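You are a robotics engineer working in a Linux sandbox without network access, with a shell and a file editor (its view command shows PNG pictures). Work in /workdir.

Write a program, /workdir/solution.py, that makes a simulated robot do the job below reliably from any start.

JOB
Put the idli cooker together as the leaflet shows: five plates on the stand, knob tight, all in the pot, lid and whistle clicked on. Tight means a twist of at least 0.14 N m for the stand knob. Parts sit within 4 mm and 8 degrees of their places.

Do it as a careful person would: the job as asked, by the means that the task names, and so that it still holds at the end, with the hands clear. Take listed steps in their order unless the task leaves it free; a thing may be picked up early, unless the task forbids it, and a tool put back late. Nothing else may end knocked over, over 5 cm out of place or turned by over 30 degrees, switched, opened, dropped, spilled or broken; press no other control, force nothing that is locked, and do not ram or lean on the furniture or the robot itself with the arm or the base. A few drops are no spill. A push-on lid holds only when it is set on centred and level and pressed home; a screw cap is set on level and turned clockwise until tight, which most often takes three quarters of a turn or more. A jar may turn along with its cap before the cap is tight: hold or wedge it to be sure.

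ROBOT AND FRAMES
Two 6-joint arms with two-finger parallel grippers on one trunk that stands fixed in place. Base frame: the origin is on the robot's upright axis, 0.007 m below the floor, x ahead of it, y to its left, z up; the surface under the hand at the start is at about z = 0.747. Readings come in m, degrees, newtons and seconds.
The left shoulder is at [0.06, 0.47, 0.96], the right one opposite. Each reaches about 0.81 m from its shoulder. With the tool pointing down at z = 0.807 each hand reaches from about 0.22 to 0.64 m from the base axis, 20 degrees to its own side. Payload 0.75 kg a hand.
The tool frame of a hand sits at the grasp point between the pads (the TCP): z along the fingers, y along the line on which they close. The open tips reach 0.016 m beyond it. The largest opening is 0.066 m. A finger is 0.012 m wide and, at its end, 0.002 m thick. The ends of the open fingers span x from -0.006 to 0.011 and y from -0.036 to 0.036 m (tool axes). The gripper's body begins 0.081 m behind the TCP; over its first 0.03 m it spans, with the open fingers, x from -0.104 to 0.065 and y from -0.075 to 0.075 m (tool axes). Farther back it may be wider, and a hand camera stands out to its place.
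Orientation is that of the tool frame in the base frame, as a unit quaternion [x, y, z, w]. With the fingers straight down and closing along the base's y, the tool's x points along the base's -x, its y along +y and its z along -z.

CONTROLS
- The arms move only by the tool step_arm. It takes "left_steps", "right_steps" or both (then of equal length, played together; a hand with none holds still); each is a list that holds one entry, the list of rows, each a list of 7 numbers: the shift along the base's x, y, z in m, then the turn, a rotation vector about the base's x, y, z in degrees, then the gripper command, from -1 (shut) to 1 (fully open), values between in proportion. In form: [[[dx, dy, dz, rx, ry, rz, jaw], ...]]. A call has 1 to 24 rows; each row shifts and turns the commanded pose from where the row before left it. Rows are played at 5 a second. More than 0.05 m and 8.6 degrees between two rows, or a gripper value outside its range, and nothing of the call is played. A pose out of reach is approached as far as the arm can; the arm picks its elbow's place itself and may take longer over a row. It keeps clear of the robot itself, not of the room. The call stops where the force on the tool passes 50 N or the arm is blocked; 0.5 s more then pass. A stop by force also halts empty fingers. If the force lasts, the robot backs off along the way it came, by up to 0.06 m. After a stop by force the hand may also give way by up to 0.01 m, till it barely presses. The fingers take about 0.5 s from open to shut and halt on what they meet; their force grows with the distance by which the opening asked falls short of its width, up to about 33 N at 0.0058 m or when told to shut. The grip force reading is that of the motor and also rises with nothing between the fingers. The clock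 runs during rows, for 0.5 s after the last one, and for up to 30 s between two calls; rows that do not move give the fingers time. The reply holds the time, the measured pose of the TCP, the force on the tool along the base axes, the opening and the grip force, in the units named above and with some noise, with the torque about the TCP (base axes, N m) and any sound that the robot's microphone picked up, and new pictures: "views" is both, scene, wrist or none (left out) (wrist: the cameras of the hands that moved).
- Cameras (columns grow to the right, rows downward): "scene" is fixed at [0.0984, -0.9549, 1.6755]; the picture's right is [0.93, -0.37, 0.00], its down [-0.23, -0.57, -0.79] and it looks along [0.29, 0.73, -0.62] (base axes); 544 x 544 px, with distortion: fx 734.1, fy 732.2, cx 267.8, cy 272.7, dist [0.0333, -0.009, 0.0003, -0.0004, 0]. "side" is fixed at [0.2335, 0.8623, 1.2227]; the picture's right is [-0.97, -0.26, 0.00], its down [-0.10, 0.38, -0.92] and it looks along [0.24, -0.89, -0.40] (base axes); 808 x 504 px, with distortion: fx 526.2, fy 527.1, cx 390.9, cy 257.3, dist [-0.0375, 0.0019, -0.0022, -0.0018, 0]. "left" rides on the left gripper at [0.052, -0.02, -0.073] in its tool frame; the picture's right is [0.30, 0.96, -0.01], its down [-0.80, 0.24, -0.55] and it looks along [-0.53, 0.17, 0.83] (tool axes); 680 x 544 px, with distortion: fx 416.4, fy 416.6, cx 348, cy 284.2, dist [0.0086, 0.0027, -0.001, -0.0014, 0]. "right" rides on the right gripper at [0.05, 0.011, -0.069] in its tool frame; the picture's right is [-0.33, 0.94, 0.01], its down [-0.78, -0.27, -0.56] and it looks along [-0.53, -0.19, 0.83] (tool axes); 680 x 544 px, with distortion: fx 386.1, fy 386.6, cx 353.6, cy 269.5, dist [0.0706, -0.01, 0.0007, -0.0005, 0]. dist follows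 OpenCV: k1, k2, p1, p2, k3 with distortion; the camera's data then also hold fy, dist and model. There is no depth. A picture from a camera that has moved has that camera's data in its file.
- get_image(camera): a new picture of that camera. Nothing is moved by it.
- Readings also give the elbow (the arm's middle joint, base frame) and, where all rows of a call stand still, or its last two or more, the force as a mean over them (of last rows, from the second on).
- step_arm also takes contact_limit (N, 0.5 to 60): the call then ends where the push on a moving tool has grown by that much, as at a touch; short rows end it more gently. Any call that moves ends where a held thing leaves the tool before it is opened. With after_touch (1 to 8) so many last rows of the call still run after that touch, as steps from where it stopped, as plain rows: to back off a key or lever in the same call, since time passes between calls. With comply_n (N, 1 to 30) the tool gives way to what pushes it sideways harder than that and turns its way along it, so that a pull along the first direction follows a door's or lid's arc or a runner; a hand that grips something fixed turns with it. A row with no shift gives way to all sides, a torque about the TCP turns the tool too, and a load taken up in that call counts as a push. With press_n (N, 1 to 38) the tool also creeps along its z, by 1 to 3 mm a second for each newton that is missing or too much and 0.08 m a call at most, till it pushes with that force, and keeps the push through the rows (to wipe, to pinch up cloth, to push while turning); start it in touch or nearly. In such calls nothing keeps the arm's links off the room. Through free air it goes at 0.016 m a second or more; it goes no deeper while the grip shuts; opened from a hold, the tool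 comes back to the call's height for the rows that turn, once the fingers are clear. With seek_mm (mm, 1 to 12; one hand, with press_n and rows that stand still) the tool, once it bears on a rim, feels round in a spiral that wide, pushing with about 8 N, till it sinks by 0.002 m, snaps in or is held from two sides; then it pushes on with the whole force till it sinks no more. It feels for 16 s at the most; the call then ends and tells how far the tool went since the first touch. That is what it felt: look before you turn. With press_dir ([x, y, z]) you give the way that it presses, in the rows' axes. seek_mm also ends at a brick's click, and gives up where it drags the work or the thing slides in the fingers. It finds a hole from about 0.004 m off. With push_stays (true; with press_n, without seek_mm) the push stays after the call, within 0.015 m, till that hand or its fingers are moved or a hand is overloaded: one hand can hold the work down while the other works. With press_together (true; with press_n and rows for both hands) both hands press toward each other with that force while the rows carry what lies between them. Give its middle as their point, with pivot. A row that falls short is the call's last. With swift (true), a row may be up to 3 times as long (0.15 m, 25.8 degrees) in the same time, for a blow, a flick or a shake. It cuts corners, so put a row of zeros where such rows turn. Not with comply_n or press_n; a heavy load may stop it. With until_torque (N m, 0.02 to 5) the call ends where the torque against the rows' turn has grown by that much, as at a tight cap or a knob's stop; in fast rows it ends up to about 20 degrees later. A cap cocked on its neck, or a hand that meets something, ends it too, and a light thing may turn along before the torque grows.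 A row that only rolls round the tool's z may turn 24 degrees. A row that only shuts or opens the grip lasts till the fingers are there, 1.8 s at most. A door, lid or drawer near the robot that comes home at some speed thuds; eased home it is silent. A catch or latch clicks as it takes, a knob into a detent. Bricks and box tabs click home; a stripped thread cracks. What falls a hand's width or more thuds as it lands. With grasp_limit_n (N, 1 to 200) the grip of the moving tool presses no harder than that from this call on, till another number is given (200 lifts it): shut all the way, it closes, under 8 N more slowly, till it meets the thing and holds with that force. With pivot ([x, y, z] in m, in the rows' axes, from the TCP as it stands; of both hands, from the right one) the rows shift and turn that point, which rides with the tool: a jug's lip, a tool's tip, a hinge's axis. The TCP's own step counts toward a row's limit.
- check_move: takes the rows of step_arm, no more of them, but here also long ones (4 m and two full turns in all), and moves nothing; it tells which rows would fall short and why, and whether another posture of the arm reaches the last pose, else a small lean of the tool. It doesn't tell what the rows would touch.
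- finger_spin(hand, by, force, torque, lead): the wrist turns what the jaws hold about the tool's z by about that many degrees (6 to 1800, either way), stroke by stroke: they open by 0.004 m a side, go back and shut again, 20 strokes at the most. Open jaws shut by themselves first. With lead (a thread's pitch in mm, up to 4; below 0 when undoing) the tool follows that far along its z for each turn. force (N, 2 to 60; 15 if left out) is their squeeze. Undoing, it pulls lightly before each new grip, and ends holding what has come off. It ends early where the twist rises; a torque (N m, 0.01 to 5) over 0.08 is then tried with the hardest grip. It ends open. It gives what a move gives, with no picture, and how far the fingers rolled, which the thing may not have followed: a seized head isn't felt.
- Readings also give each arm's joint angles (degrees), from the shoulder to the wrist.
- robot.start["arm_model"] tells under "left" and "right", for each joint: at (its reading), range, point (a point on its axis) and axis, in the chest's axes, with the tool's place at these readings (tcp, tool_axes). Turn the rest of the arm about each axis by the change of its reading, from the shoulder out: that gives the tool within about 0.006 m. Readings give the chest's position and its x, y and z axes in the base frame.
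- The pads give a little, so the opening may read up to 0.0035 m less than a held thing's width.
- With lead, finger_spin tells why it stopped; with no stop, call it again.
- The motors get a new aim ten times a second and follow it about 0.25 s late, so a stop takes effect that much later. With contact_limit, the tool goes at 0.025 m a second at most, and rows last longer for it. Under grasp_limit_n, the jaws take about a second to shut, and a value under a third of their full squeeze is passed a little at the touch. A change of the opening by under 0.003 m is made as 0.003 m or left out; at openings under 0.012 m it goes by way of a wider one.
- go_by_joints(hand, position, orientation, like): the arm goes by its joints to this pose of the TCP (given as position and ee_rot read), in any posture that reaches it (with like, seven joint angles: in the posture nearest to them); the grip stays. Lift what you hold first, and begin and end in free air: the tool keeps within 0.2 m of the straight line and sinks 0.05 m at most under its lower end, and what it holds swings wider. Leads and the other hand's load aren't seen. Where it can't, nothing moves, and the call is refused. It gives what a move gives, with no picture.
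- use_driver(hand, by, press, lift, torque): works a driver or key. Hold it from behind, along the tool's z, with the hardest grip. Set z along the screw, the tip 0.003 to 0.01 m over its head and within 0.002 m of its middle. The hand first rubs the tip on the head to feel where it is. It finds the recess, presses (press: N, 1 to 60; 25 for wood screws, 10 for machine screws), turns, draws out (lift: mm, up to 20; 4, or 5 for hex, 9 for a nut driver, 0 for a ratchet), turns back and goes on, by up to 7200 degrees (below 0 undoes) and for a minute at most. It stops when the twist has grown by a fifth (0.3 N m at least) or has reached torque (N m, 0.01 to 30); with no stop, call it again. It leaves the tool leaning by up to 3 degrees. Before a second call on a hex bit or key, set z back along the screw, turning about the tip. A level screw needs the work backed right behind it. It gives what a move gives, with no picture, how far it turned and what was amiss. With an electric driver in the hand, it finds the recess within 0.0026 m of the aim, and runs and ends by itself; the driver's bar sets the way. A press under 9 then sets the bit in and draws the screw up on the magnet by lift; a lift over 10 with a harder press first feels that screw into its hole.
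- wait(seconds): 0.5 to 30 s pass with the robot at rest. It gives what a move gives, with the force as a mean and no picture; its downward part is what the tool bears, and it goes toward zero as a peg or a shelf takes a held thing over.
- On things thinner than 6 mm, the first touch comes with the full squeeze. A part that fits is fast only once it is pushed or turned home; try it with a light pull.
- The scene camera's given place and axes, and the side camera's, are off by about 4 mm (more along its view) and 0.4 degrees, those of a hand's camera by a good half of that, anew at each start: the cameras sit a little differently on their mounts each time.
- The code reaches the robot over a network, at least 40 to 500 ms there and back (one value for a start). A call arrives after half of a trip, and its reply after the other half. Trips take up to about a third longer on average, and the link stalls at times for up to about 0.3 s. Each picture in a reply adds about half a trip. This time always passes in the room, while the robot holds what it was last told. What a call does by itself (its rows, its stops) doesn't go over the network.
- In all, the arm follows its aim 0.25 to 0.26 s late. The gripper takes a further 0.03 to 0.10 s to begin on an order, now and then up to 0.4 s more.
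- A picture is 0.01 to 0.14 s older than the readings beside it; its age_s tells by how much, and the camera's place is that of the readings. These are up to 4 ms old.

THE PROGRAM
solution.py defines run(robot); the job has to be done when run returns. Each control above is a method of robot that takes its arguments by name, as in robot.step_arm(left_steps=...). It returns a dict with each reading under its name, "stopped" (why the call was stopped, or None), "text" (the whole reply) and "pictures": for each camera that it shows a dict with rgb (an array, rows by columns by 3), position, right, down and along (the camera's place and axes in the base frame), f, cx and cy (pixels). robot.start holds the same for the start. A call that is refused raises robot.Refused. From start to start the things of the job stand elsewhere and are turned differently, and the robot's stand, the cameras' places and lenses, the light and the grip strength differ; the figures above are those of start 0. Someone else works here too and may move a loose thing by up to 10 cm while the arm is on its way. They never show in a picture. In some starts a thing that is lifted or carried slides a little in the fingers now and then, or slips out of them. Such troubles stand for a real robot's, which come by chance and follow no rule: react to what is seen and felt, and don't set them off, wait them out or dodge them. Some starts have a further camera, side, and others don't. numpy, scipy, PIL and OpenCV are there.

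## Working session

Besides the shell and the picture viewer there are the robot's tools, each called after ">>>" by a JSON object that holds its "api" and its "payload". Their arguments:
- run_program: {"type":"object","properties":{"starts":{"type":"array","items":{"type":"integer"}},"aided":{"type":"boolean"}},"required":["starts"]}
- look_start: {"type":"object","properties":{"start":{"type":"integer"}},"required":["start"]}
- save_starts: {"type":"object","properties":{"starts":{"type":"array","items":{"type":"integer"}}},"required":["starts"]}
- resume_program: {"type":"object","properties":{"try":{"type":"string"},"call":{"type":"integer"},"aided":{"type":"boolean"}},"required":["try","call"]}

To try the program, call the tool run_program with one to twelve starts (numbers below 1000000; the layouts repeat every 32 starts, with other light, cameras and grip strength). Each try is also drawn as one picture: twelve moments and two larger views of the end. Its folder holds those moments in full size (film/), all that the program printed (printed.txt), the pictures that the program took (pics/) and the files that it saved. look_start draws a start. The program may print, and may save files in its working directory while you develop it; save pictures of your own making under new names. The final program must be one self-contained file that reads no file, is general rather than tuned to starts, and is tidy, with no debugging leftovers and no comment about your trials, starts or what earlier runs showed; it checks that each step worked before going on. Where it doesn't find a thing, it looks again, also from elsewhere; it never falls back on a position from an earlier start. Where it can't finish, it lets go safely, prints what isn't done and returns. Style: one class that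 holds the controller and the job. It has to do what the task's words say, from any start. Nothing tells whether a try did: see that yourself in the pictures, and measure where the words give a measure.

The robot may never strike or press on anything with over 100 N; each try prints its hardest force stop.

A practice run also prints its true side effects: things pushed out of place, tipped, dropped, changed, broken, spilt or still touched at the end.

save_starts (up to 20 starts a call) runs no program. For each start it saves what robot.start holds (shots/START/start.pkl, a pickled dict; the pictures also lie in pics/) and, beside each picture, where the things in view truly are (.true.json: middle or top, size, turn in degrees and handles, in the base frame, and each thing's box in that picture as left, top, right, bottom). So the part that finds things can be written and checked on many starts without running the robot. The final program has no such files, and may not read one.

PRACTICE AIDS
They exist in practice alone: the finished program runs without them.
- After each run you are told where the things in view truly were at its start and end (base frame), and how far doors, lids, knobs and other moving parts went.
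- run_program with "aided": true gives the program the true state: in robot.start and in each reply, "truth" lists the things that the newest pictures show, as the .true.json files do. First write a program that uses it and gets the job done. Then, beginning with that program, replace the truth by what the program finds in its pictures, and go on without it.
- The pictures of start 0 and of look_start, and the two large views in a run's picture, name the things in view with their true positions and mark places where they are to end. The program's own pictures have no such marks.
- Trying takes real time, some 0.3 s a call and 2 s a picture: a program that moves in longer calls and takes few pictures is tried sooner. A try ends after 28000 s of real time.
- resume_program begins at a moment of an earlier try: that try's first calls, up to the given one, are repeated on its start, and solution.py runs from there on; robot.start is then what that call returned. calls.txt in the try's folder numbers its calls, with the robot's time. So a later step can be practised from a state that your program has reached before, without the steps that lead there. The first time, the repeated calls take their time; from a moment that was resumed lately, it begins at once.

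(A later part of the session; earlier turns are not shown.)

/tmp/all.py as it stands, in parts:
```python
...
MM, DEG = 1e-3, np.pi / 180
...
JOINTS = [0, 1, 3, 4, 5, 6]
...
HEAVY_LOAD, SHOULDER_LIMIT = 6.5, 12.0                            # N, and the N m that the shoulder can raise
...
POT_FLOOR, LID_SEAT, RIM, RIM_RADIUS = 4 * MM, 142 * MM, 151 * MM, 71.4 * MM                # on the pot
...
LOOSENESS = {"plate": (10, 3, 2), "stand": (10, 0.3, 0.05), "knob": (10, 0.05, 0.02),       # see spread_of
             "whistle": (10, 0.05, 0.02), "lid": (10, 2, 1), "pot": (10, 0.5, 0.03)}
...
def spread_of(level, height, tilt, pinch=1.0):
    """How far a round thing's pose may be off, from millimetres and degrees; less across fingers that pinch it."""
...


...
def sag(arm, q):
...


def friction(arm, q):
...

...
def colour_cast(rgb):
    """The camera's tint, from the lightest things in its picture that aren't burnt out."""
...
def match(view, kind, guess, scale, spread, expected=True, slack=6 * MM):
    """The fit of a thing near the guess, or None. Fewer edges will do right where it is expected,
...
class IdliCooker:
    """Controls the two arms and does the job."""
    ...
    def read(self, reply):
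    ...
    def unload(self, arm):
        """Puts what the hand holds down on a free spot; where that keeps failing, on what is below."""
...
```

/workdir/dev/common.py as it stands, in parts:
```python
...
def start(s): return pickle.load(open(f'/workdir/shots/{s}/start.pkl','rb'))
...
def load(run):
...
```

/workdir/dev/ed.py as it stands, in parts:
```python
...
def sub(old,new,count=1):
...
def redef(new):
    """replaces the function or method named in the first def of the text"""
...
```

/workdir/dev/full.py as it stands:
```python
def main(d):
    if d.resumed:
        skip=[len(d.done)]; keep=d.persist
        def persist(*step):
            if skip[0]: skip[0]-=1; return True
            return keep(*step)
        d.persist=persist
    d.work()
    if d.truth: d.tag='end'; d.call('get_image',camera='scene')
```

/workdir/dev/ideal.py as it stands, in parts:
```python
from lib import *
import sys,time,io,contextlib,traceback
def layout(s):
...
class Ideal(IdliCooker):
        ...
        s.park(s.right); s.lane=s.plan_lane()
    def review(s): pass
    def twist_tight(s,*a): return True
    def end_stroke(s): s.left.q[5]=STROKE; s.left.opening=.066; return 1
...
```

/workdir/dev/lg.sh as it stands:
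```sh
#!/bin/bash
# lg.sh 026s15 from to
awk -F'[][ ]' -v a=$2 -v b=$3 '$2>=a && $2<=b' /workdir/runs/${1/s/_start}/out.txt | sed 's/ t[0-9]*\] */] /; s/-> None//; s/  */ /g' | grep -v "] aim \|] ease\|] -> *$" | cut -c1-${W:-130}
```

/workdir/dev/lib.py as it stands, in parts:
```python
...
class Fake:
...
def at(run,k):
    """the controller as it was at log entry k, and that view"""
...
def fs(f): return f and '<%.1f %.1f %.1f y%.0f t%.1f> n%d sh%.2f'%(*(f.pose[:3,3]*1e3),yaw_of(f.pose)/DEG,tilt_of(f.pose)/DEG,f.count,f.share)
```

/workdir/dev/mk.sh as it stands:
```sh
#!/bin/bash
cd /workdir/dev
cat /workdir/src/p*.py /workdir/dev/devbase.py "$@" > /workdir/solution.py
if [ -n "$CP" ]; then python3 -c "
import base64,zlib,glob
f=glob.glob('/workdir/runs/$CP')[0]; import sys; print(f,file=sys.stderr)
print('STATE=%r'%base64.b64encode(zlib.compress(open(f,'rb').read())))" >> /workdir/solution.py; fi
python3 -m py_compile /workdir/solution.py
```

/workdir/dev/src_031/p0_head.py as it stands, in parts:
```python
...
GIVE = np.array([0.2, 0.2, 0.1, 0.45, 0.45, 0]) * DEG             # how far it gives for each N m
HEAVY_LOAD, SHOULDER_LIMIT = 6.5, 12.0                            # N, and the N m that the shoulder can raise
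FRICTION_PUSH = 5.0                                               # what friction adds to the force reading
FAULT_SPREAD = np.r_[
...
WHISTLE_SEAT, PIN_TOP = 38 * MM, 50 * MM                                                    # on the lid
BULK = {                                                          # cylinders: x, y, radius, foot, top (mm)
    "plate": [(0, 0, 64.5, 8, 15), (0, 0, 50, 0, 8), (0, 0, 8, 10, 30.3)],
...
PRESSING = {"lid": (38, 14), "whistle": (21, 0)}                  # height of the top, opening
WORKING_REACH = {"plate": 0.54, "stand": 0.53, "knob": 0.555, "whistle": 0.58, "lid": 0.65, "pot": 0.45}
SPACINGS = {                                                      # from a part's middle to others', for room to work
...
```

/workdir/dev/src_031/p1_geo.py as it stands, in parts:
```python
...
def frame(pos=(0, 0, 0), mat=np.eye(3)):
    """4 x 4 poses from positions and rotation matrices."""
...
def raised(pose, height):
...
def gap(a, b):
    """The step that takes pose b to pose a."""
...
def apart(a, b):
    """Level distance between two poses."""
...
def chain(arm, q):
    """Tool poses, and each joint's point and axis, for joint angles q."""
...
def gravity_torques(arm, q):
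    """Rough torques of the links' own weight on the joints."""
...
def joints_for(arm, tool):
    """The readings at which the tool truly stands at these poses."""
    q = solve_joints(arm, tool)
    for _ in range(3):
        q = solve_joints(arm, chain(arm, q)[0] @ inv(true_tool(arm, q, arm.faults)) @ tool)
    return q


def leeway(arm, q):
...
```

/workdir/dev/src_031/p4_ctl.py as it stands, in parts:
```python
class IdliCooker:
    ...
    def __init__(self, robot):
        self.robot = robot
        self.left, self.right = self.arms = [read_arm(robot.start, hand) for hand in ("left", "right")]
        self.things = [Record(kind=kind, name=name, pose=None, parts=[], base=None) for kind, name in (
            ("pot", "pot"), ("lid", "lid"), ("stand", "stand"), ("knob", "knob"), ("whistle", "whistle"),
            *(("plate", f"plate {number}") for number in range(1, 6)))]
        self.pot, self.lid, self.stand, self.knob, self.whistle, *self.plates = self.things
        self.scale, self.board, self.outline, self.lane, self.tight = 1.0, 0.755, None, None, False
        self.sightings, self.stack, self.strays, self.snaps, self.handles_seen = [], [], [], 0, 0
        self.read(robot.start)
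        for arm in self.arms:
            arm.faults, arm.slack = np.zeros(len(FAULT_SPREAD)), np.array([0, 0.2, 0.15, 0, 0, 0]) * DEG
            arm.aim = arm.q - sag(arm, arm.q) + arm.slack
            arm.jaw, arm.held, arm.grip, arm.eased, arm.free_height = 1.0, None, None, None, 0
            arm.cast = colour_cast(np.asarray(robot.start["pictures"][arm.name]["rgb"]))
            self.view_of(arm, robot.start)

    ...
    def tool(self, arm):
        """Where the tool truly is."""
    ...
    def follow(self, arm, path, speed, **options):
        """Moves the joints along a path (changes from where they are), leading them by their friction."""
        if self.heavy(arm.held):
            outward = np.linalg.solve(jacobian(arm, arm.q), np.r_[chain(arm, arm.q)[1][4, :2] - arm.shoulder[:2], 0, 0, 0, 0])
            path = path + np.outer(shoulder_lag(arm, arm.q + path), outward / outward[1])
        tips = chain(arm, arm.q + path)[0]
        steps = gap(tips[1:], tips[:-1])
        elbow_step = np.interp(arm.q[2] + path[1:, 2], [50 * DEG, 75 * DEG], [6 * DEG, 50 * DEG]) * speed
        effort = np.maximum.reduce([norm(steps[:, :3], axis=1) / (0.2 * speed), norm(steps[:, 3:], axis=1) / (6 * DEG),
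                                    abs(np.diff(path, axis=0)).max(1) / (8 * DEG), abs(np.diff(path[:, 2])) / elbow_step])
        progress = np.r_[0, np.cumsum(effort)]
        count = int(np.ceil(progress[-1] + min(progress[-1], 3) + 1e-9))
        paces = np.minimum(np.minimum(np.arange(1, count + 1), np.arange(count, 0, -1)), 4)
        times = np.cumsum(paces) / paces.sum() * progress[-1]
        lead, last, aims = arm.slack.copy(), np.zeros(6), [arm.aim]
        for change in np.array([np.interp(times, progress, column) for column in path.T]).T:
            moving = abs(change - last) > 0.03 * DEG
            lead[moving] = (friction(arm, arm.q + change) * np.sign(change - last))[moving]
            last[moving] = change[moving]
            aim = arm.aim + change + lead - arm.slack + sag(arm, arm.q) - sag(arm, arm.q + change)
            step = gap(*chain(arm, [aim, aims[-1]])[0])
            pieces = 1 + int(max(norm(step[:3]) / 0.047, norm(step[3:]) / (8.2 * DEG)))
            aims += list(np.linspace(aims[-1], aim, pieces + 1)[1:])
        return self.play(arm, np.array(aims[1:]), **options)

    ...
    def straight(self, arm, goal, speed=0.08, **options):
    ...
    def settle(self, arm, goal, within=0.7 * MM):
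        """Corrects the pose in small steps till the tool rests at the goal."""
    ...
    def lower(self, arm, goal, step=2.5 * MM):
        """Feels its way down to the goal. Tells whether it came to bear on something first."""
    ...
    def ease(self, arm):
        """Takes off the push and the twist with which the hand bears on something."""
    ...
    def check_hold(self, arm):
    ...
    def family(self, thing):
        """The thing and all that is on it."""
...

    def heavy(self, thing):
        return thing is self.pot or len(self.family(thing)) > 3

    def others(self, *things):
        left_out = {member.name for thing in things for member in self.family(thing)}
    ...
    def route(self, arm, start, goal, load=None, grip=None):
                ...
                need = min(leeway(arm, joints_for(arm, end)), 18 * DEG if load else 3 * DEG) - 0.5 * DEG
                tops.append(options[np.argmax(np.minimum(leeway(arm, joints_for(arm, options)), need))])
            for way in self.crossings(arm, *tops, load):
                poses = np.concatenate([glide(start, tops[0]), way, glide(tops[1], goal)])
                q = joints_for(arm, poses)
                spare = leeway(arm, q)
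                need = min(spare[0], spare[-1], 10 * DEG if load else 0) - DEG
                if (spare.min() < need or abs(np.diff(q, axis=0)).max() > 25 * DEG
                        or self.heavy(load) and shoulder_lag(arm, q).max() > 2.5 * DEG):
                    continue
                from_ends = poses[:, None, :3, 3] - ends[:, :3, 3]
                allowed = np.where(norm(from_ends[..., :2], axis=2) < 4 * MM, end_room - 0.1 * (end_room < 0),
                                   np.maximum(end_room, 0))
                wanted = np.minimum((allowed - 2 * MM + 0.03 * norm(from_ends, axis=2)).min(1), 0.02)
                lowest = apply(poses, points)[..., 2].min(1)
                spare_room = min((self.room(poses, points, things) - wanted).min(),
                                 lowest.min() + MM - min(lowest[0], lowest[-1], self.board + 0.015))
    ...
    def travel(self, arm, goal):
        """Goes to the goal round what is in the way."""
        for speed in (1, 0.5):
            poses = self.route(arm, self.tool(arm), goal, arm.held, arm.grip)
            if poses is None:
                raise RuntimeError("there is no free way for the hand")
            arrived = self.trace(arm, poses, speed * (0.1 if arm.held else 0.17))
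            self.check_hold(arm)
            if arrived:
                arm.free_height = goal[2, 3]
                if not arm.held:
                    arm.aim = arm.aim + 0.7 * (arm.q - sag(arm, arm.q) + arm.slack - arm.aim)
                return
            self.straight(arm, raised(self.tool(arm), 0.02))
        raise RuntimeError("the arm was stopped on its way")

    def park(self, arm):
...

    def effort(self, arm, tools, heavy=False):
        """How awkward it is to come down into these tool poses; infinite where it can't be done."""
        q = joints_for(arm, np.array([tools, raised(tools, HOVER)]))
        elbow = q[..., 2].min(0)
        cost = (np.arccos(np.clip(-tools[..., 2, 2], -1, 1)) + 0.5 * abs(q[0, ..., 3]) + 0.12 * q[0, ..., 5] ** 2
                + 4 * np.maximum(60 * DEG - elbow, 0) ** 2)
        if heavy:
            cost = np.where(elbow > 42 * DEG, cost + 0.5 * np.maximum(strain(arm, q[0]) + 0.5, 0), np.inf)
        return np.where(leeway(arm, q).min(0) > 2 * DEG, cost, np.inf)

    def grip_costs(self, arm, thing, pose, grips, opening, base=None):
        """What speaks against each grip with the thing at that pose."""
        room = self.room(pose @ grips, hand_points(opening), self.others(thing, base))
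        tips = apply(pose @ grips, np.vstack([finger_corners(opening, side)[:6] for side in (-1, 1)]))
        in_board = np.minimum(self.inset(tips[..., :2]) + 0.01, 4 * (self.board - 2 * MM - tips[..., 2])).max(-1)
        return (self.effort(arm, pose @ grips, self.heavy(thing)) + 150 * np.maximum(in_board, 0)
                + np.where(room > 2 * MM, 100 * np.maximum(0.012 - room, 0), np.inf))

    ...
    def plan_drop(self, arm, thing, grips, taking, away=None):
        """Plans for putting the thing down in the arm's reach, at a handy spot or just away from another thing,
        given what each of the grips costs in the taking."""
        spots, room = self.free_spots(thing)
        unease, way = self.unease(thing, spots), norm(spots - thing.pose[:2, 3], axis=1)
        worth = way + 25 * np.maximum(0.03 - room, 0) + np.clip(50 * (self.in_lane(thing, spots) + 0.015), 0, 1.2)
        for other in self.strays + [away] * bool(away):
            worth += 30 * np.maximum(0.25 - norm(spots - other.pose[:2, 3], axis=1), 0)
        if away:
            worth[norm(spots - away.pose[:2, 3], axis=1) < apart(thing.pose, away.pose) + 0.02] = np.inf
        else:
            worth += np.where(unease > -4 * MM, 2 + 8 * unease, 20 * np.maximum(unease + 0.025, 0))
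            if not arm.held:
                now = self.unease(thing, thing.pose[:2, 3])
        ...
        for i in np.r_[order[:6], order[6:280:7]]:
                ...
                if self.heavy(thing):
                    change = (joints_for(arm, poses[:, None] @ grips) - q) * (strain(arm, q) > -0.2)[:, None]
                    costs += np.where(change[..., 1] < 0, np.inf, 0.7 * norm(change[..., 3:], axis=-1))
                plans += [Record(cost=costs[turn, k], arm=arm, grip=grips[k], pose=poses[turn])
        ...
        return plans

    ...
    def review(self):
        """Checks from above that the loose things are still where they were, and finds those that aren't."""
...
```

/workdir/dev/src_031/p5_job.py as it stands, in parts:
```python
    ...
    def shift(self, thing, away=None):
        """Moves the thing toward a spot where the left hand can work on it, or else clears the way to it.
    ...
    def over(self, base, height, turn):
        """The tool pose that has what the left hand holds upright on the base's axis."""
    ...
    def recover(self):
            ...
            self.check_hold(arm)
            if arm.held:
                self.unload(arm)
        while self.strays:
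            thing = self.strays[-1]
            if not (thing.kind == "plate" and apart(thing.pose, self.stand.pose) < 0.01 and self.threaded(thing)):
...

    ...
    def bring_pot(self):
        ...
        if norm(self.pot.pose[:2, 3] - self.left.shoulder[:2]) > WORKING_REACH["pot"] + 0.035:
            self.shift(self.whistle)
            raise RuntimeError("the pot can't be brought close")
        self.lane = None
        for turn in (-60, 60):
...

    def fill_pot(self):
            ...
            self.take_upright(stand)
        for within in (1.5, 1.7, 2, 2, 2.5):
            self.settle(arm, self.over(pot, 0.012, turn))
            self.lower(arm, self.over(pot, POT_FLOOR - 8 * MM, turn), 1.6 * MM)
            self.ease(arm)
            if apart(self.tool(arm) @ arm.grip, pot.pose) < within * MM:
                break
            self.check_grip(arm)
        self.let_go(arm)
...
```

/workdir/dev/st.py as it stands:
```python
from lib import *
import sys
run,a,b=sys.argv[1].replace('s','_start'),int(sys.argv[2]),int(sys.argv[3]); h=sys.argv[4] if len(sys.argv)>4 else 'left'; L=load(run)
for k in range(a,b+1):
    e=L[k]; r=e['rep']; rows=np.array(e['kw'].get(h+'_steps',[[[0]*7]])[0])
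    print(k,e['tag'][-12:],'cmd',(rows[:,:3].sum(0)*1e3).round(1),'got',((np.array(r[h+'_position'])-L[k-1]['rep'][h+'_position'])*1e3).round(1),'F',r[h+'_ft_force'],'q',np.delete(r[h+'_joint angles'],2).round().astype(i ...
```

```bash
cd /workdir/dev; sed 's/ t[0-9]*\] */] /' ../runs/031_start31/out.txt | grep -B27 -m1 "RAISE" | grep -v "ease" | sed 's/-> None//; s/  */ /g; s/left //' | cut -c1-135; python3 - <<'E'
from lib import *
import re
o=open('/workdir/runs/031_start31/out.txt').read()
for m in re.finditer(r'\[(\d+) t\d+\]\s+RAISE',o):
    d,v=at('031_start31',int(m[1])); T={t['name']:t['centre'] for t in v.truth}
    print(m[1],'pot',T['idli pot'][:2],'stand',T['idli stand'][:2],fs(match(v,'pot',d.pot.pose,d.scale,spread_of(*LOOSENESS['pot']))),fs(match(v,'plate',d.stack[-1].pose,d.scale,spread_of(*LOOSENESS['plate']))))
E
```

```text
[866] settle <355.1 172.5 1056.0 y-32 t10.2> at <355.8 171.6 1058.5 y-32 t10.8> F-7.2 T0.00 w25.7
[890] lower <355.1 172.5 939.9 y-32 t10.2> 0.004 -> False at <353.7 173.3 937.7 y-32 t9.8> F1.5 T0.06 w25.7
[895] settle <355.1 172.5 929.7 y-32 t10.2> at <354.8 172.9 928.7 y-32 t9.9> F-15.5 T-0.03 w25.7
[896] check_grip -> view896 grip <1.8 -0.6 146.5 y150 t10.1> w25.7
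[896] sight view896 pot -> True <357.4 171.8 745.7 y-18 t0.0>
[901] settle <355.7 172.5 904.5 y-32 t10.1> at <355.2 172.9 903.7 y-32 t9.8> F-12.6 T0.01 w25.7
[910] lower <355.7 172.5 888.2 y-32 t10.1> 0.0016 -> True at <356.7 171.4 895.0 y-32 t10.6> F9.0 T0.03 w25.7
[912] check_grip -> view912 grip <1.7 -0.4 146.6 y150 t10.7> w25.7
[915] settle <355.7 172.3 904.5 y-32 t10.7> at <355.5 172.3 905.1 y-32 t10.8> F-15.5 T-0.08 w25.7
[926] lower <355.7 172.3 888.2 y-32 t10.7> 0.0016 -> True at <358.4 170.9 894.7 y-32 t11.6> F10.5 T-0.08 w25.6
[928] check_grip -> view928 grip <1.8 -0.5 146.1 y150 t11.4> w25.6
[930] settle <355.6 172.3 904.0 y-32 t11.4> at <355.0 172.3 903.2 y-32 t11.2> F-16.0 T-0.04 w25.6
[940] lower <355.6 172.3 887.7 y-32 t11.4> 0.0016 -> True at <356.7 170.9 894.9 y-32 t12.3> F9.3 T0.06 w25.6
[942] check_grip -> view942 grip <1.8 -0.6 145.9 y150 t12.0> w25.6
[948] settle <355.7 172.5 903.8 y-32 t12.0> at <355.5 172.3 904.5 y-32 t12.1> F-2.4 T-0.02 w25.6
[958] lower <355.7 172.5 887.5 y-32 t12.0> 0.0016 -> True at <357.1 170.9 894.8 y-32 t12.7> F12.6 T0.09 w25.6
[960] check_grip -> view960 grip <2.1 -0.7 146.0 y150 t12.8> w25.6
[969] settle <355.4 172.6 903.9 y-32 t12.8> at <355.2 172.6 904.6 y-32 t12.8> F0.8 T0.00 w25.6
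[978] lower <355.4 172.6 887.6 y-32 t12.8> 0.0016 -> True at <357.4 170.6 894.7 y-32 t13.5> F12.6 T0.10 w25.6
[980] check_grip -> view980 grip <2.3 -0.7 146.1 y151 t13.7> w25.6
[980] let_go left
[984] RAISE fill_pot : the stand is off the pot's middle
984 pot [0.363, 0.17] stand [0.365, 0.168] <357.5 171.4 745.8 y-18 t0.0> n65 sh0.73 <359.4 169.2 841.6 y-48 t0.3> n153 sh0.68
1074 pot [0.363, 0.17] stand [0.365, 0.166] <358.0 171.4 745.9 y-18 t0.0> n61 sh0.69 <360.3 168.3 841.6 y-48 t0.3> n159 sh0.67
1172 pot [0.364, 0.169] stand [0.367, 0.166] <358.7 170.6 745.7 y-18 t0.0> n62 sh0.70 <361.4 168.1 841.6 y-48 t0.3> n155 sh0.64
```

```bash
cd /workdir/dev; python3 st.py 031s31 916 927 left | cut -c1-125 | sed 's/  */ /g; s/ q .*//'; sed 's/ t[0-9]*\] */] /' ../runs/031_start31/out.txt | awk '/RAISE/{f++} f==1' | grep "lower\|grip\|settle" | sed 's/-> None//; s/  */ /g; s/left //' | cut -c1-120 | sed -n 4,10p
```

```text
916 ll_pot/lower cmd [ -2.7 3. -20.4] got [ 0.4 -0.2 -0.1] F [2.4, -3.4, -2.0]
917 ll_pot/lower cmd [-0.5 0.5 -2.1] got [-0.7 0.8 -1.5] F [3.3, -4.4, 1.2]
918 ll_pot/lower cmd [ 0.7 -1.6 -1.3] got [0.1 0. 0. ] F [-2.6, 1.3, 0.5]
919 ll_pot/lower cmd [-0.5 0.6 -2. ] got [ 0.6 0. -2.6] F [-2.7, 1.5, 0.0]
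920 ll_pot/lower cmd [-0.1 0.5 -3. ] got [ 1.3 -0.1 -2.2] F [2.5, -1.7, 2.6]
921 ll_pot/lower cmd [ 0.2 -0.7 -2.4] got [ 0.1 -0.4 -2. ] F [2.2, -1.2, 1.9]
922 ll_pot/lower cmd [-0.7 -0.2 -2.8] got [-0.1 -0.7 -1.3] F [3.0, -2.6, 4.2]
923 ll_pot/lower cmd [-0.8 0.1 -1.7] got [ 0.4 -0.3 -0.2] F [5.0, -2.9, 5.1]
924 ll_pot/lower cmd [-0.6 0.6 -2. ] got [ 0.7 -0.4 -0.4] F [2.8, -2.1, 7.8]
925 ll_pot/lower cmd [-0.6 0.6 -2. ] got [ 0. 0. -0.1] F [6.5, -5.2, 12.1]
926 ll_pot/lower cmd [-0.6 0.6 -2. ] got [ 0. -0.2 0. ] F [4.6, -1.7, 10.5]
927 ill_pot/ease cmd [ 3. -3. 6.6] got [-0.1 -0.1 0.1] F [-2.9, 4.4, 3.5]
[1002] grip <0.0 -0.0 145.2 y135 t0.0> w25.2
[1008] settle <357.5 171.4 903.3 y-48 t0.0> at <357.4 171.2 903.9 y-47 t0.1> F-0.2 T-0.03 w25.2
[1019] lower <357.5 171.4 887.0 y-48 t0.0> 0.0016 -> True at <358.0 170.3 890.1 y-48 t0.6> F16.9 T0.01 w25.1
[1021] check_grip -> view1021 grip <-0.2 0.2 145.0 y135 t0.8> w25.1
[1024] settle <357.6 171.2 903.0 y-47 t0.8> at <357.3 171.6 903.1 y-47 t0.7> F-15.1 T-0.04 w25.1
[1037] lower <357.6 171.2 886.7 y-47 t0.8> 0.0016 -> True at <359.1 170.4 889.9 y-47 t1.4> F8.6 T-0.02 w25.1
[1039] check_grip -> view1039 grip <0.2 0.2 144.8 y135 t1.1> w25.1
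```

```bash
cd /workdir/dev; python3 - <<'E'
from common import *
L=load('031_start69'); last=None
for k,e in enumerate(L):
    T=e['rep'].get('truth')
    if not T or not e['rep']['pictures']: continue
    st=[t for t in T if t['name']=='idli stand']
    P=[t for t in T if t['name']=='idli plate']
    top=max(P,key=lambda t:t['centre'][2],default=None)
    if not top: continue
    P=sorted([t for t in P if np.hypot(*(np.array(t['centre'])-top['centre'])[:2])<.01 and t['centre'][2]<.875],key=lambda t:t['centre'][2])
    s=[int((b['yaw']-a['yaw'])%360) for a,b in zip(P,P[1:])]
    if len(s)>0 and (last is None or len(s)>len(last) or len(s)==len(last) and abs(np.array(s)-last).max()>3): print(k,e['tag'][-28:],s,[int(t['yaw']) for t in st+P]); last=s
E
```

```text
253 thread_plate/threaded [59] [91, -150, -91]
303 thread_plate/threaded [59, 60] [90, -150, -91, -31]
362 thread_plate/threaded [69, 16, 91] [89, -149, -80, -64, 27]
414 thread_plate/threaded [69, 16, 91, 60] [89, -149, -80, -64, 27, 87]
```

```bash
cd /workdir/dev; ./lg.sh 031s69 328 362 | sed 's/-> None//; s/  */ /g; s/left //' | cut -c1-120; python3 st.py 031s69 350 361 left | cut -c1-125 | sed 's/  */ /g; s/ q .*//'
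```

```text
[330] settle <336.2 276.0 789.9 y-17 t0.0> at <335.8 275.9 789.9 y-17 t0.1> F2.9 T-0.03 w37.6
[331] grip <2.1 0.6 33.2 y15 t0.0> w16.6
[333] travel <521.5 297.7 944.9 y-46 t0.0> 
[334] settle <521.5 297.7 932.8 y-46 t0.0> 0.002 at <521.9 298.4 934.9 y-46 t0.0> F5.9 T0.01 w16.6
[335] check_grip -> view335 grip <2.1 0.5 33.5 y15 t0.1> w16.6
[344] settle <521.4 297.6 919.2 y-46 t0.1> at <521.9 298.1 920.0 y-46 t0.5> F0.9 T-0.04 w16.6
[349] lower <521.4 297.6 899.1 y-46 t0.1> -> False at <520.7 298.1 894.9 y-46 t0.2> F6.1 T-0.02 w16.5
[357] lower <521.4 297.6 846.1 y-46 t0.1> 0.004 -> True at <523.1 296.8 859.8 y-46 t0.7> F20.4 T0.00 w16.3
[357] let_go 0.07324
[361] threaded plate 3
[362] sight view362 stand -> True <521.5 298.5 756.2 y27 t0.0>
[362] -> True 
350 _plate/lower cmd [-1. 0.3 -8.3] got [-0.9 0.2 -7.7] F [4.8, -1.8, 6.6]
351 _plate/lower cmd [-0.1 0. -8.5] got [ 0.1 -0.3 -8.7] F [3.2, 0.6, 5.8]
352 _plate/lower cmd [-0.3 0.2 -8.6] got [-0.8 0. -8.1] F [5.1, -0.5, 5.9]
353 _plate/lower cmd [ 0.6 0.9 -7.9] got [ 0.5 -0.6 -8. ] F [3.9, -2.2, 4.9]
354 _plate/lower cmd [ 0.2 0.6 -8.4] got [ 1.2 0.2 -2.4] F [5.1, -1.5, 13.2]
355 _plate/lower cmd [ 0.4 0.1 -4. ] got [ 2.3 -0.8 -0.2] F [10.3, -4.5, 18.3]
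356 _plate/lower cmd [-0.8 0.3 -2.4] got [ 0.2 -0.1 -0.1] F [11.0, -4.1, 21.2]
357 _plate/lower cmd [-0.8 0.3 -2.4] got [0. 0.1 0. ] F [5.9, -3.6, 20.4]
358 /let_go/ease cmd [ 3.2 -1.3 8.4] got [ 0.1 -0.1 -0.1] F [7.5, -4.0, 16.0]
359 plate/let_go cmd [0. 0. 0.] got [-0.8 0.4 -5. ] F [4.5, -2.8, 6.7]
360 plate/let_go cmd [ 2.3 -0.2 93.3] got [-1.8 0.7 66.8] F [-2.3, -0.3, -8.6]
361 plate/let_go cmd [0. 0. 0.] got [-1.2 0.2 0.4] F [-10.0, 2.9, -3.4]
```

```bash
cd /workdir/dev; cat > t14.py <<'E'
from lib import *
import sys
d=IdliCooker(Fake(start(0))); out=[]; N=[]
for f in sorted(sum((glob.glob('/workdir/runs/%s*/log.pkl'%a) for a in sys.argv[1:]),[])):
    L=pickle.load(open(f,'rb')); a=d.left; h='left'; E=[]; S=[]; n=[]; run=0
    for j in range(1,len(L)):
        tag=L[j]['tag']
        if tag.endswith('settle'): run+=1
        elif run: n.append(run); run=0
        if 'left_steps' not in L[j]['kw'] or not tag.endswith('settle') or 'fill_pot' in tag: continue
        q,q0=(np.radians(L[i]['rep'][h+'_joint angles'])[JOINTS] for i in(j,j-1))
        E.append((L[j]['aim'][h][0]-q+sag(a,q))/friction(a,q)); S.append(np.sign(q-q0)*(abs(q-q0)>.09*DEG))
    E,S=np.array(E),np.array(S)
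    out.append([(np.median(E[S[:,i]>0,i])-np.median(E[S[:,i]<0,i]))/2 for i in range(6)]); N.append((np.mean(n),np.mean(np.array(n)>=9)))
    print(f.split('/')[-2][9:],np.round(out[-1],1),'settle %.1f full %.2f'%N[-1],end=' | ')
E
python3 t14.py 030 031
```

```text
0 [-0.4  0.4 -0.1 -1.1 -0.9 -1.3] settle 3.7 full 0.10 | 11 [-0.4  0.4 -0.7 -0.9 -1.5 -1. ] settle 3.2 full 0.09 | 26 [-0.4 -0.3 -0.5 -0.6 -0.8 -1.1] settle 3.6 full 0.13 | 28 [ 0.  -0.2 -0.7 -0.9 -1.5 -0.9] settle 3.2 full 0.07 | 29 [-0.5  0.6 -0.7 -1.2 -1.4 -1. ] settle 2.5 full 0.00 | 30 [-0.4  0.3 -0.8 -0.8 -1.3 -1.1] settle 3.4 full 0.10 | 31 [-1.   0.6 -0.5 -1.7 -1.4 -1.8] settle 3.5 full 0.13 | 31 [-0.6  0.7 -0.2 -1.2 -1.2 -1.3] settle 3.8 full 0.14 | 64 [-0.2  0.3 -0.1 -1.1 -1.3 -1. ] settle 3.7 full 0.11 | 65 [-0.3  0.7 -0.4 -0.8 -1.3 -1.3] settle 3.5 full 0.09 | 66 [-0.1  0.6 -0.3 -0.9 -1.1 -1.1] settle 3.2 full 0.02 | 67 [-0.2  0.6 -0.5 -1.1 -1.3 -1.2] settle 3.5 full 0.12 | 68 [-0.4 -0.1 -1.1 -1.  -2.  -0.4] settle 3.5 full 0.09 | 69 [-0.3  0.3 -0.7 -0.8 -0.9 -1.3] settle 4.1 full 0.13 | 70 [-0.3  0.5 -0.8 -1.4 -1.4 -1.4] settle 3.6 full 0.08 | 
```

```bash
cd /workdir/dev; sed -i "s/L\[j\]\['aim'\]/L[j+1]['aim']/" t14.py; python3 t14.py 031 030_start2
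```

```text
26 [0.7 0.9 0.6 0.6 0.8 0.4] settle 3.6 full 0.13 | 28 [0.8 0.9 1.1 0.2 0.8 1.3] settle 3.2 full 0.07 | 29 [0.6 1.  0.7 0.3 0.7 0.5] settle 2.5 full 0.00 | 31 [ 0.5  1.   0.9 -0.   0.4  0.5] settle 3.8 full 0.14 | 64 [0.6 0.9 0.8 0.1 0.4 0.2] settle 3.7 full 0.11 | 65 [0.7 1.  0.7 0.3 0.5 0.4] settle 3.5 full 0.09 | 66 [0.8 0.9 0.9 0.8 0.6 0.7] settle 3.2 full 0.02 | 67 [0.6 0.9 0.8 0.2 0.2 0.4] settle 3.5 full 0.12 | 68 [ 0.6  1.   0.4  0.4 -0.5  0.9] settle 3.5 full 0.09 | 69 [0.6 0.8 0.9 0.3 1.  0.3] settle 4.1 full 0.13 | 70 [0.7 0.9 0.5 0.5 0.3 0.1] settle 3.6 full 0.08 | 
```

```bash
cd /workdir/dev; sed -n 78,88p ../src/p1_geo.py; grep -n "heavy\|strain\|shoulder_lag" ../src/p4_ctl.py ../src/p5_job.py | cut -c1-60 | wc -l; cat > e_tmp.py <<'E'
from ed import *
sub('''HEAVY_LOAD, SHOULDER_LIMIT = 6.5, 12.0                            # N, and the N m that the shoulder can raise
''','''WEAK_SHOULDER, STRONG_SHOULDER = 10.0, 12.0                       # the N m that a shoulder can raise
''')
sub('''BULK = {     ''','''WEIGHTS = {"plate": 0.9, "stand": 1.0, "knob": 0.1, "whistle": 0.2, "lid": 2.5, "pot": 6.5}     # N
BULK = {     ''')
redef('''
def strain(arm, q, load):
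    """By how much the load in these postures is more than the shoulder can raise."""
    reach = norm(chain(arm, q)[0][..., :2, 3] - arm.shoulder[:2], axis=-1)
    return gravity_torques(arm, q)[..., 1] + load * reach - arm.strength
''')
redef('''
def shoulder_lag(arm, q, load):
    """How far the shoulder stays below a path of postures with the load: once strained, it only sinks."""
    strained = np.maximum.accumulate(strain(arm, q, load) > 0)
    return np.where(strained, np.maximum.accumulate(q[:, 1] * strained) - q[:, 1], 0)
''')
sub("            arm.cast = colour_cast(","            arm.strength = STRONG_SHOULDER\n            arm.cast = colour_cast(")
sub("shoulder_lag(arm, arm.q + path)","shoulder_lag(arm, arm.q + path, self.weight(arm.held))")
redef('''
    def heavy(self, thing):
        return self.weight(thing) > 2
''')
sub('''    def heavy(self, thing):''','''    def weight(self, thing):
        return sum(WEIGHTS[member.kind] for member in self.family(thing))

    def heavy(self, thing):''')
sub("shoulder_lag(arm, q).max()","shoulder_lag(arm, q, self.weight(load)).max()")
sub("def effort(self, arm, tools, heavy=False):","def effort(self, arm, tools, load=None):")
sub('''        if heavy:
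            cost = np.where(elbow > 42 * DEG, cost + 0.5 * np.maximum(strain(arm, q[0]) + 0.5, 0), np.inf)
''','''        if self.heavy(load):
            cost += 0.5 * np.maximum(strain(arm, q[0], self.weight(load)) + 0.5, 0)
            cost[elbow < (35 if load is self.lid else 42) * DEG] = np.inf
''')
sub("self.effort(arm, pose @ grips, self.heavy(thing))","self.effort(arm, pose @ grips, thing)")
sub('''                    change = (joints_for(arm, poses[:, None] @ grips) - q) * (strain(arm, q) > -0.2)[:, None]
''','''                    strained = strain(arm, q, self.weight(thing)) > -0.2
                    change = (joints_for(arm, poses[:, None] @ grips) - q) * strained[:, None]
''')
sub('''            self.straight(arm, raised(self.tool(arm), 0.02))
        raise RuntimeError("the arm was stopped on its way")
''','''            if not self.overtaxed(arm):
                self.straight(arm, raised(self.tool(arm), 0.02))
        raise RuntimeError("the arm was stopped on its way")

    def overtaxed(self, arm):
        """Tells whether an arm that has fallen short may be too weak for its load here, and asks less of it if so."""
        torque = arm.strength + strain(arm, arm.q, self.weight(arm.held))
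        if not self.heavy(arm.held) or torque < WEAK_SHOULDER:
            return False
        arm.strength = np.clip(torque - 0.5, WEAK_SHOULDER, arm.strength)
        return True
''')
sub('''        for _ in range(3):
            if gap(goal, self.tool(arm))[2] > 7 * MM:
                self.straight(arm, goal, 0.04)
                self.check_hold(arm)
''','''        for attempt in range(3):
            if gap(goal, self.tool(arm))[2] < 7 * MM:
                break
            if attempt == 2:
                self.overtaxed(arm)
            self.straight(arm, goal, 0.04)
            self.check_hold(arm)
''')
sub('''            self.shift(self.whistle)
            raise RuntimeError("the pot can't be brought close")''','''            self.shift(self.whistle)
            self.left.strength = self.right.strength = STRONG_SHOULDER
            raise RuntimeError("the pot can't be brought close")''')
sub('"lid": 0.65, "pot": 0.45}','"lid": 0.61, "pot": 0.45}')
sub('''        for within in (1.5, 1.7, 2, 2, 2.5):
            self.settle(arm, self.over(pot, 0.012, turn))
            self.lower(arm, self.over(pot, POT_FLOOR - 8 * MM, turn), 1.6 * MM)
            self.ease(arm)
            if apart(self.tool(arm) @ arm.grip, pot.pose) < within * MM:
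                break
''','''        allowance = np.zeros(3)
        for within in (1.5, 1.7, 2, 2, 2.5):
            self.settle(arm, frame(allowance) @ self.over(pot, 0.012, turn))
            self.lower(arm, frame(allowance) @ self.over(pot, POT_FLOOR - 8 * MM, turn), 1.6 * MM)
            self.ease(arm)
            miss = gap(pot.pose, self.tool(arm) @ arm.grip)[:2]
            if norm(miss) < within * MM:
                break
            allowance[:2] = np.clip(allowance[:2] + 0.6 * miss, -2.5 * MM, 2.5 * MM)
''')
s=open('ideal.py').read()
s=s.replace("    def review(s): pass","    def review(s):\n        if os.environ.get('WEAK') and s.stand.base: s.left.strength=s.right.strength=float(os.environ['WEAK'])").replace("import sys,","import os,sys,")
open('ideal.py','w').write(s)
E
python3 e_tmp.py; (timeout 1500 python3 ideal.py "range(32)" 0 > id0.txt 2>&1; WEAK=10.1 timeout 2500 python3 ideal.py "range(32)" 0 > id1.txt 2>&1) >/dev/null 2>&1 & sleep 570; sed 's/^\([0-9]*\) .*kn0 /\1 /' id0.txt | cut -c1-150 | paste -sd'|'
```

```text
def read_arm(start, hand):
    """The arm's chain in the base frame."""
    model = start["arm_model"][hand]
    chest = frame(start["chest position"], np.array(start["chest axes"]).T)
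    axes = np.array(model["axis"])[JOINTS] @ chest[:3, :3].T
    tool = frame(model["tcp"], rot(rotvec(np.array(model["tool_axes"]).T)))
    points = apply(chest, np.array(model["point"])[JOINTS])
    return Record(name=hand, at=np.radians(model["at"])[JOINTS], points=points,
                  limits=np.radians(model["range"])[JOINTS], shoulder=points[1],
                  axes=axes / norm(axes, axis=1)[:, None], tool=chest @ tool)

12
0 st0> R:po0>^3 po0> st0 R:li0> li10 wh0 |1 st0> R:po44> st0 R:li0> li10 R:wh30> wh0 |2 st0> R:po10>^3 st0 R:li0> li20 wh0 |3 R:po20> st0 R:li0> li20 wh0 |4 R:po37> st0 R:li0> li30 wh0 |5 wh0> R:po30>^3 st0 li20 wh0 |6 R:po37>^3 st0 li30 wh0 |7 wh0> R:po50> st0 li10 wh0 |8 st0> wh0> R:po30>^3 st0 li20 wh0 |9 R:po0> po0> st0 R:li0> li10 wh30> wh0 |10 R:po37> st0 li30 R:wh20> wh0 |11 st0> R:po0> po10> st0 R:li10> li10 wh0 |12 st0> R:po0>^3 po0> st0 R:li0> li10 R:wh0> wh0 |13 wh0> R:po30> po0> st0 li30 wh0 |14 st0> wh0> R:po37> st0 li20 wh0 |15 st0> wh0> R:po37> st0 li30 wh0 !room1 |16 st0> wh0> R:po30> st0 li20 wh0 |17 st0> R:po0>^3 po0> st0 R:li0> li10 wh0 |18 st0> R:po37>^3 st0 li30 R:wh30> wh0 |19 wh0> R:po44> st0 li30 wh0 |20 st0> wh0> R:po37>^3 st0 li20 wh0 |21 R:po37> st0 R:li0> li44>^8 li10 wh10 |22 st0> R:po44> st0 li30 wh20 |23 wh0> R:po0> po0> st0 R:li0> li10 wh0 |24 R:po10> st0 R:li0> li20 wh30>^10 wh0 |25 wh0> R:po37>^3 st0 li20 wh0 |26 R:po37>^3 st0 li30 wh10 |27 st0> wh0> R:po37> st0 li10 wh0 |28 st0> wh0> R:po30>^3 st0 li20 wh0 |29 st0> R:po30>^3 po0> st0 li20 wh0 |30 R:po0> po50>^8 st0 R:li10> li10 wh0 |31 st0> R:po0> po0> st0 R:li0> li10 wh0 
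```

```bash
cd /workdir/dev; sleep 575; sed 's/^\([0-9]*\) .* st[0-9]* /\1 /' id1.txt | cut -c1-110 | paste -sd'|'
```

```text
0 R:li0> li10 wh0 |1 R:li0> li20 R:wh30> wh0 |2 R:li0> li30>^3 li10 wh0 |3 R:li0> R:li30> li30 wh0 |4 R:li10> li30 wh0 |5 R:li0> li20>^13 li0 wh0 |6 R:li0> li20 wh0 |7 li20 wh0 |8 R:li0> R:li0> R:li0> R:li0> R:li0> R:li0> R:li0> R:li0> R:li0> R:li0> R:li0> R:li0> R:li0> R:li0> R:l Setbac|9 R:li0> li20 wh30> wh0 |10 R:li0> li10 R:wh20> wh0 |11 R:li10> li20 wh0 |12 R:li0> li10 R:wh0> wh0 |13 R:li10> li10 wh0 |14 R:li0> li20 wh0 
```

```bash
cd /workdir/dev; pkill -f ideal.py; cat > e_tmp.py <<'E'
from ed import *
sub('''            self.left.strength = self.right.strength = STRONG_SHOULDER
''','')
sub('''            if arm.held:
                self.unload(arm)
''','''            if arm.held:
                self.unload(arm)
            arm.strength = min(arm.strength + 0.2, STRONG_SHOULDER)
''')
E
python3 e_tmp.py; cp -r ../src src_032; ./mk.sh full.py
```

```text
(no output)
```

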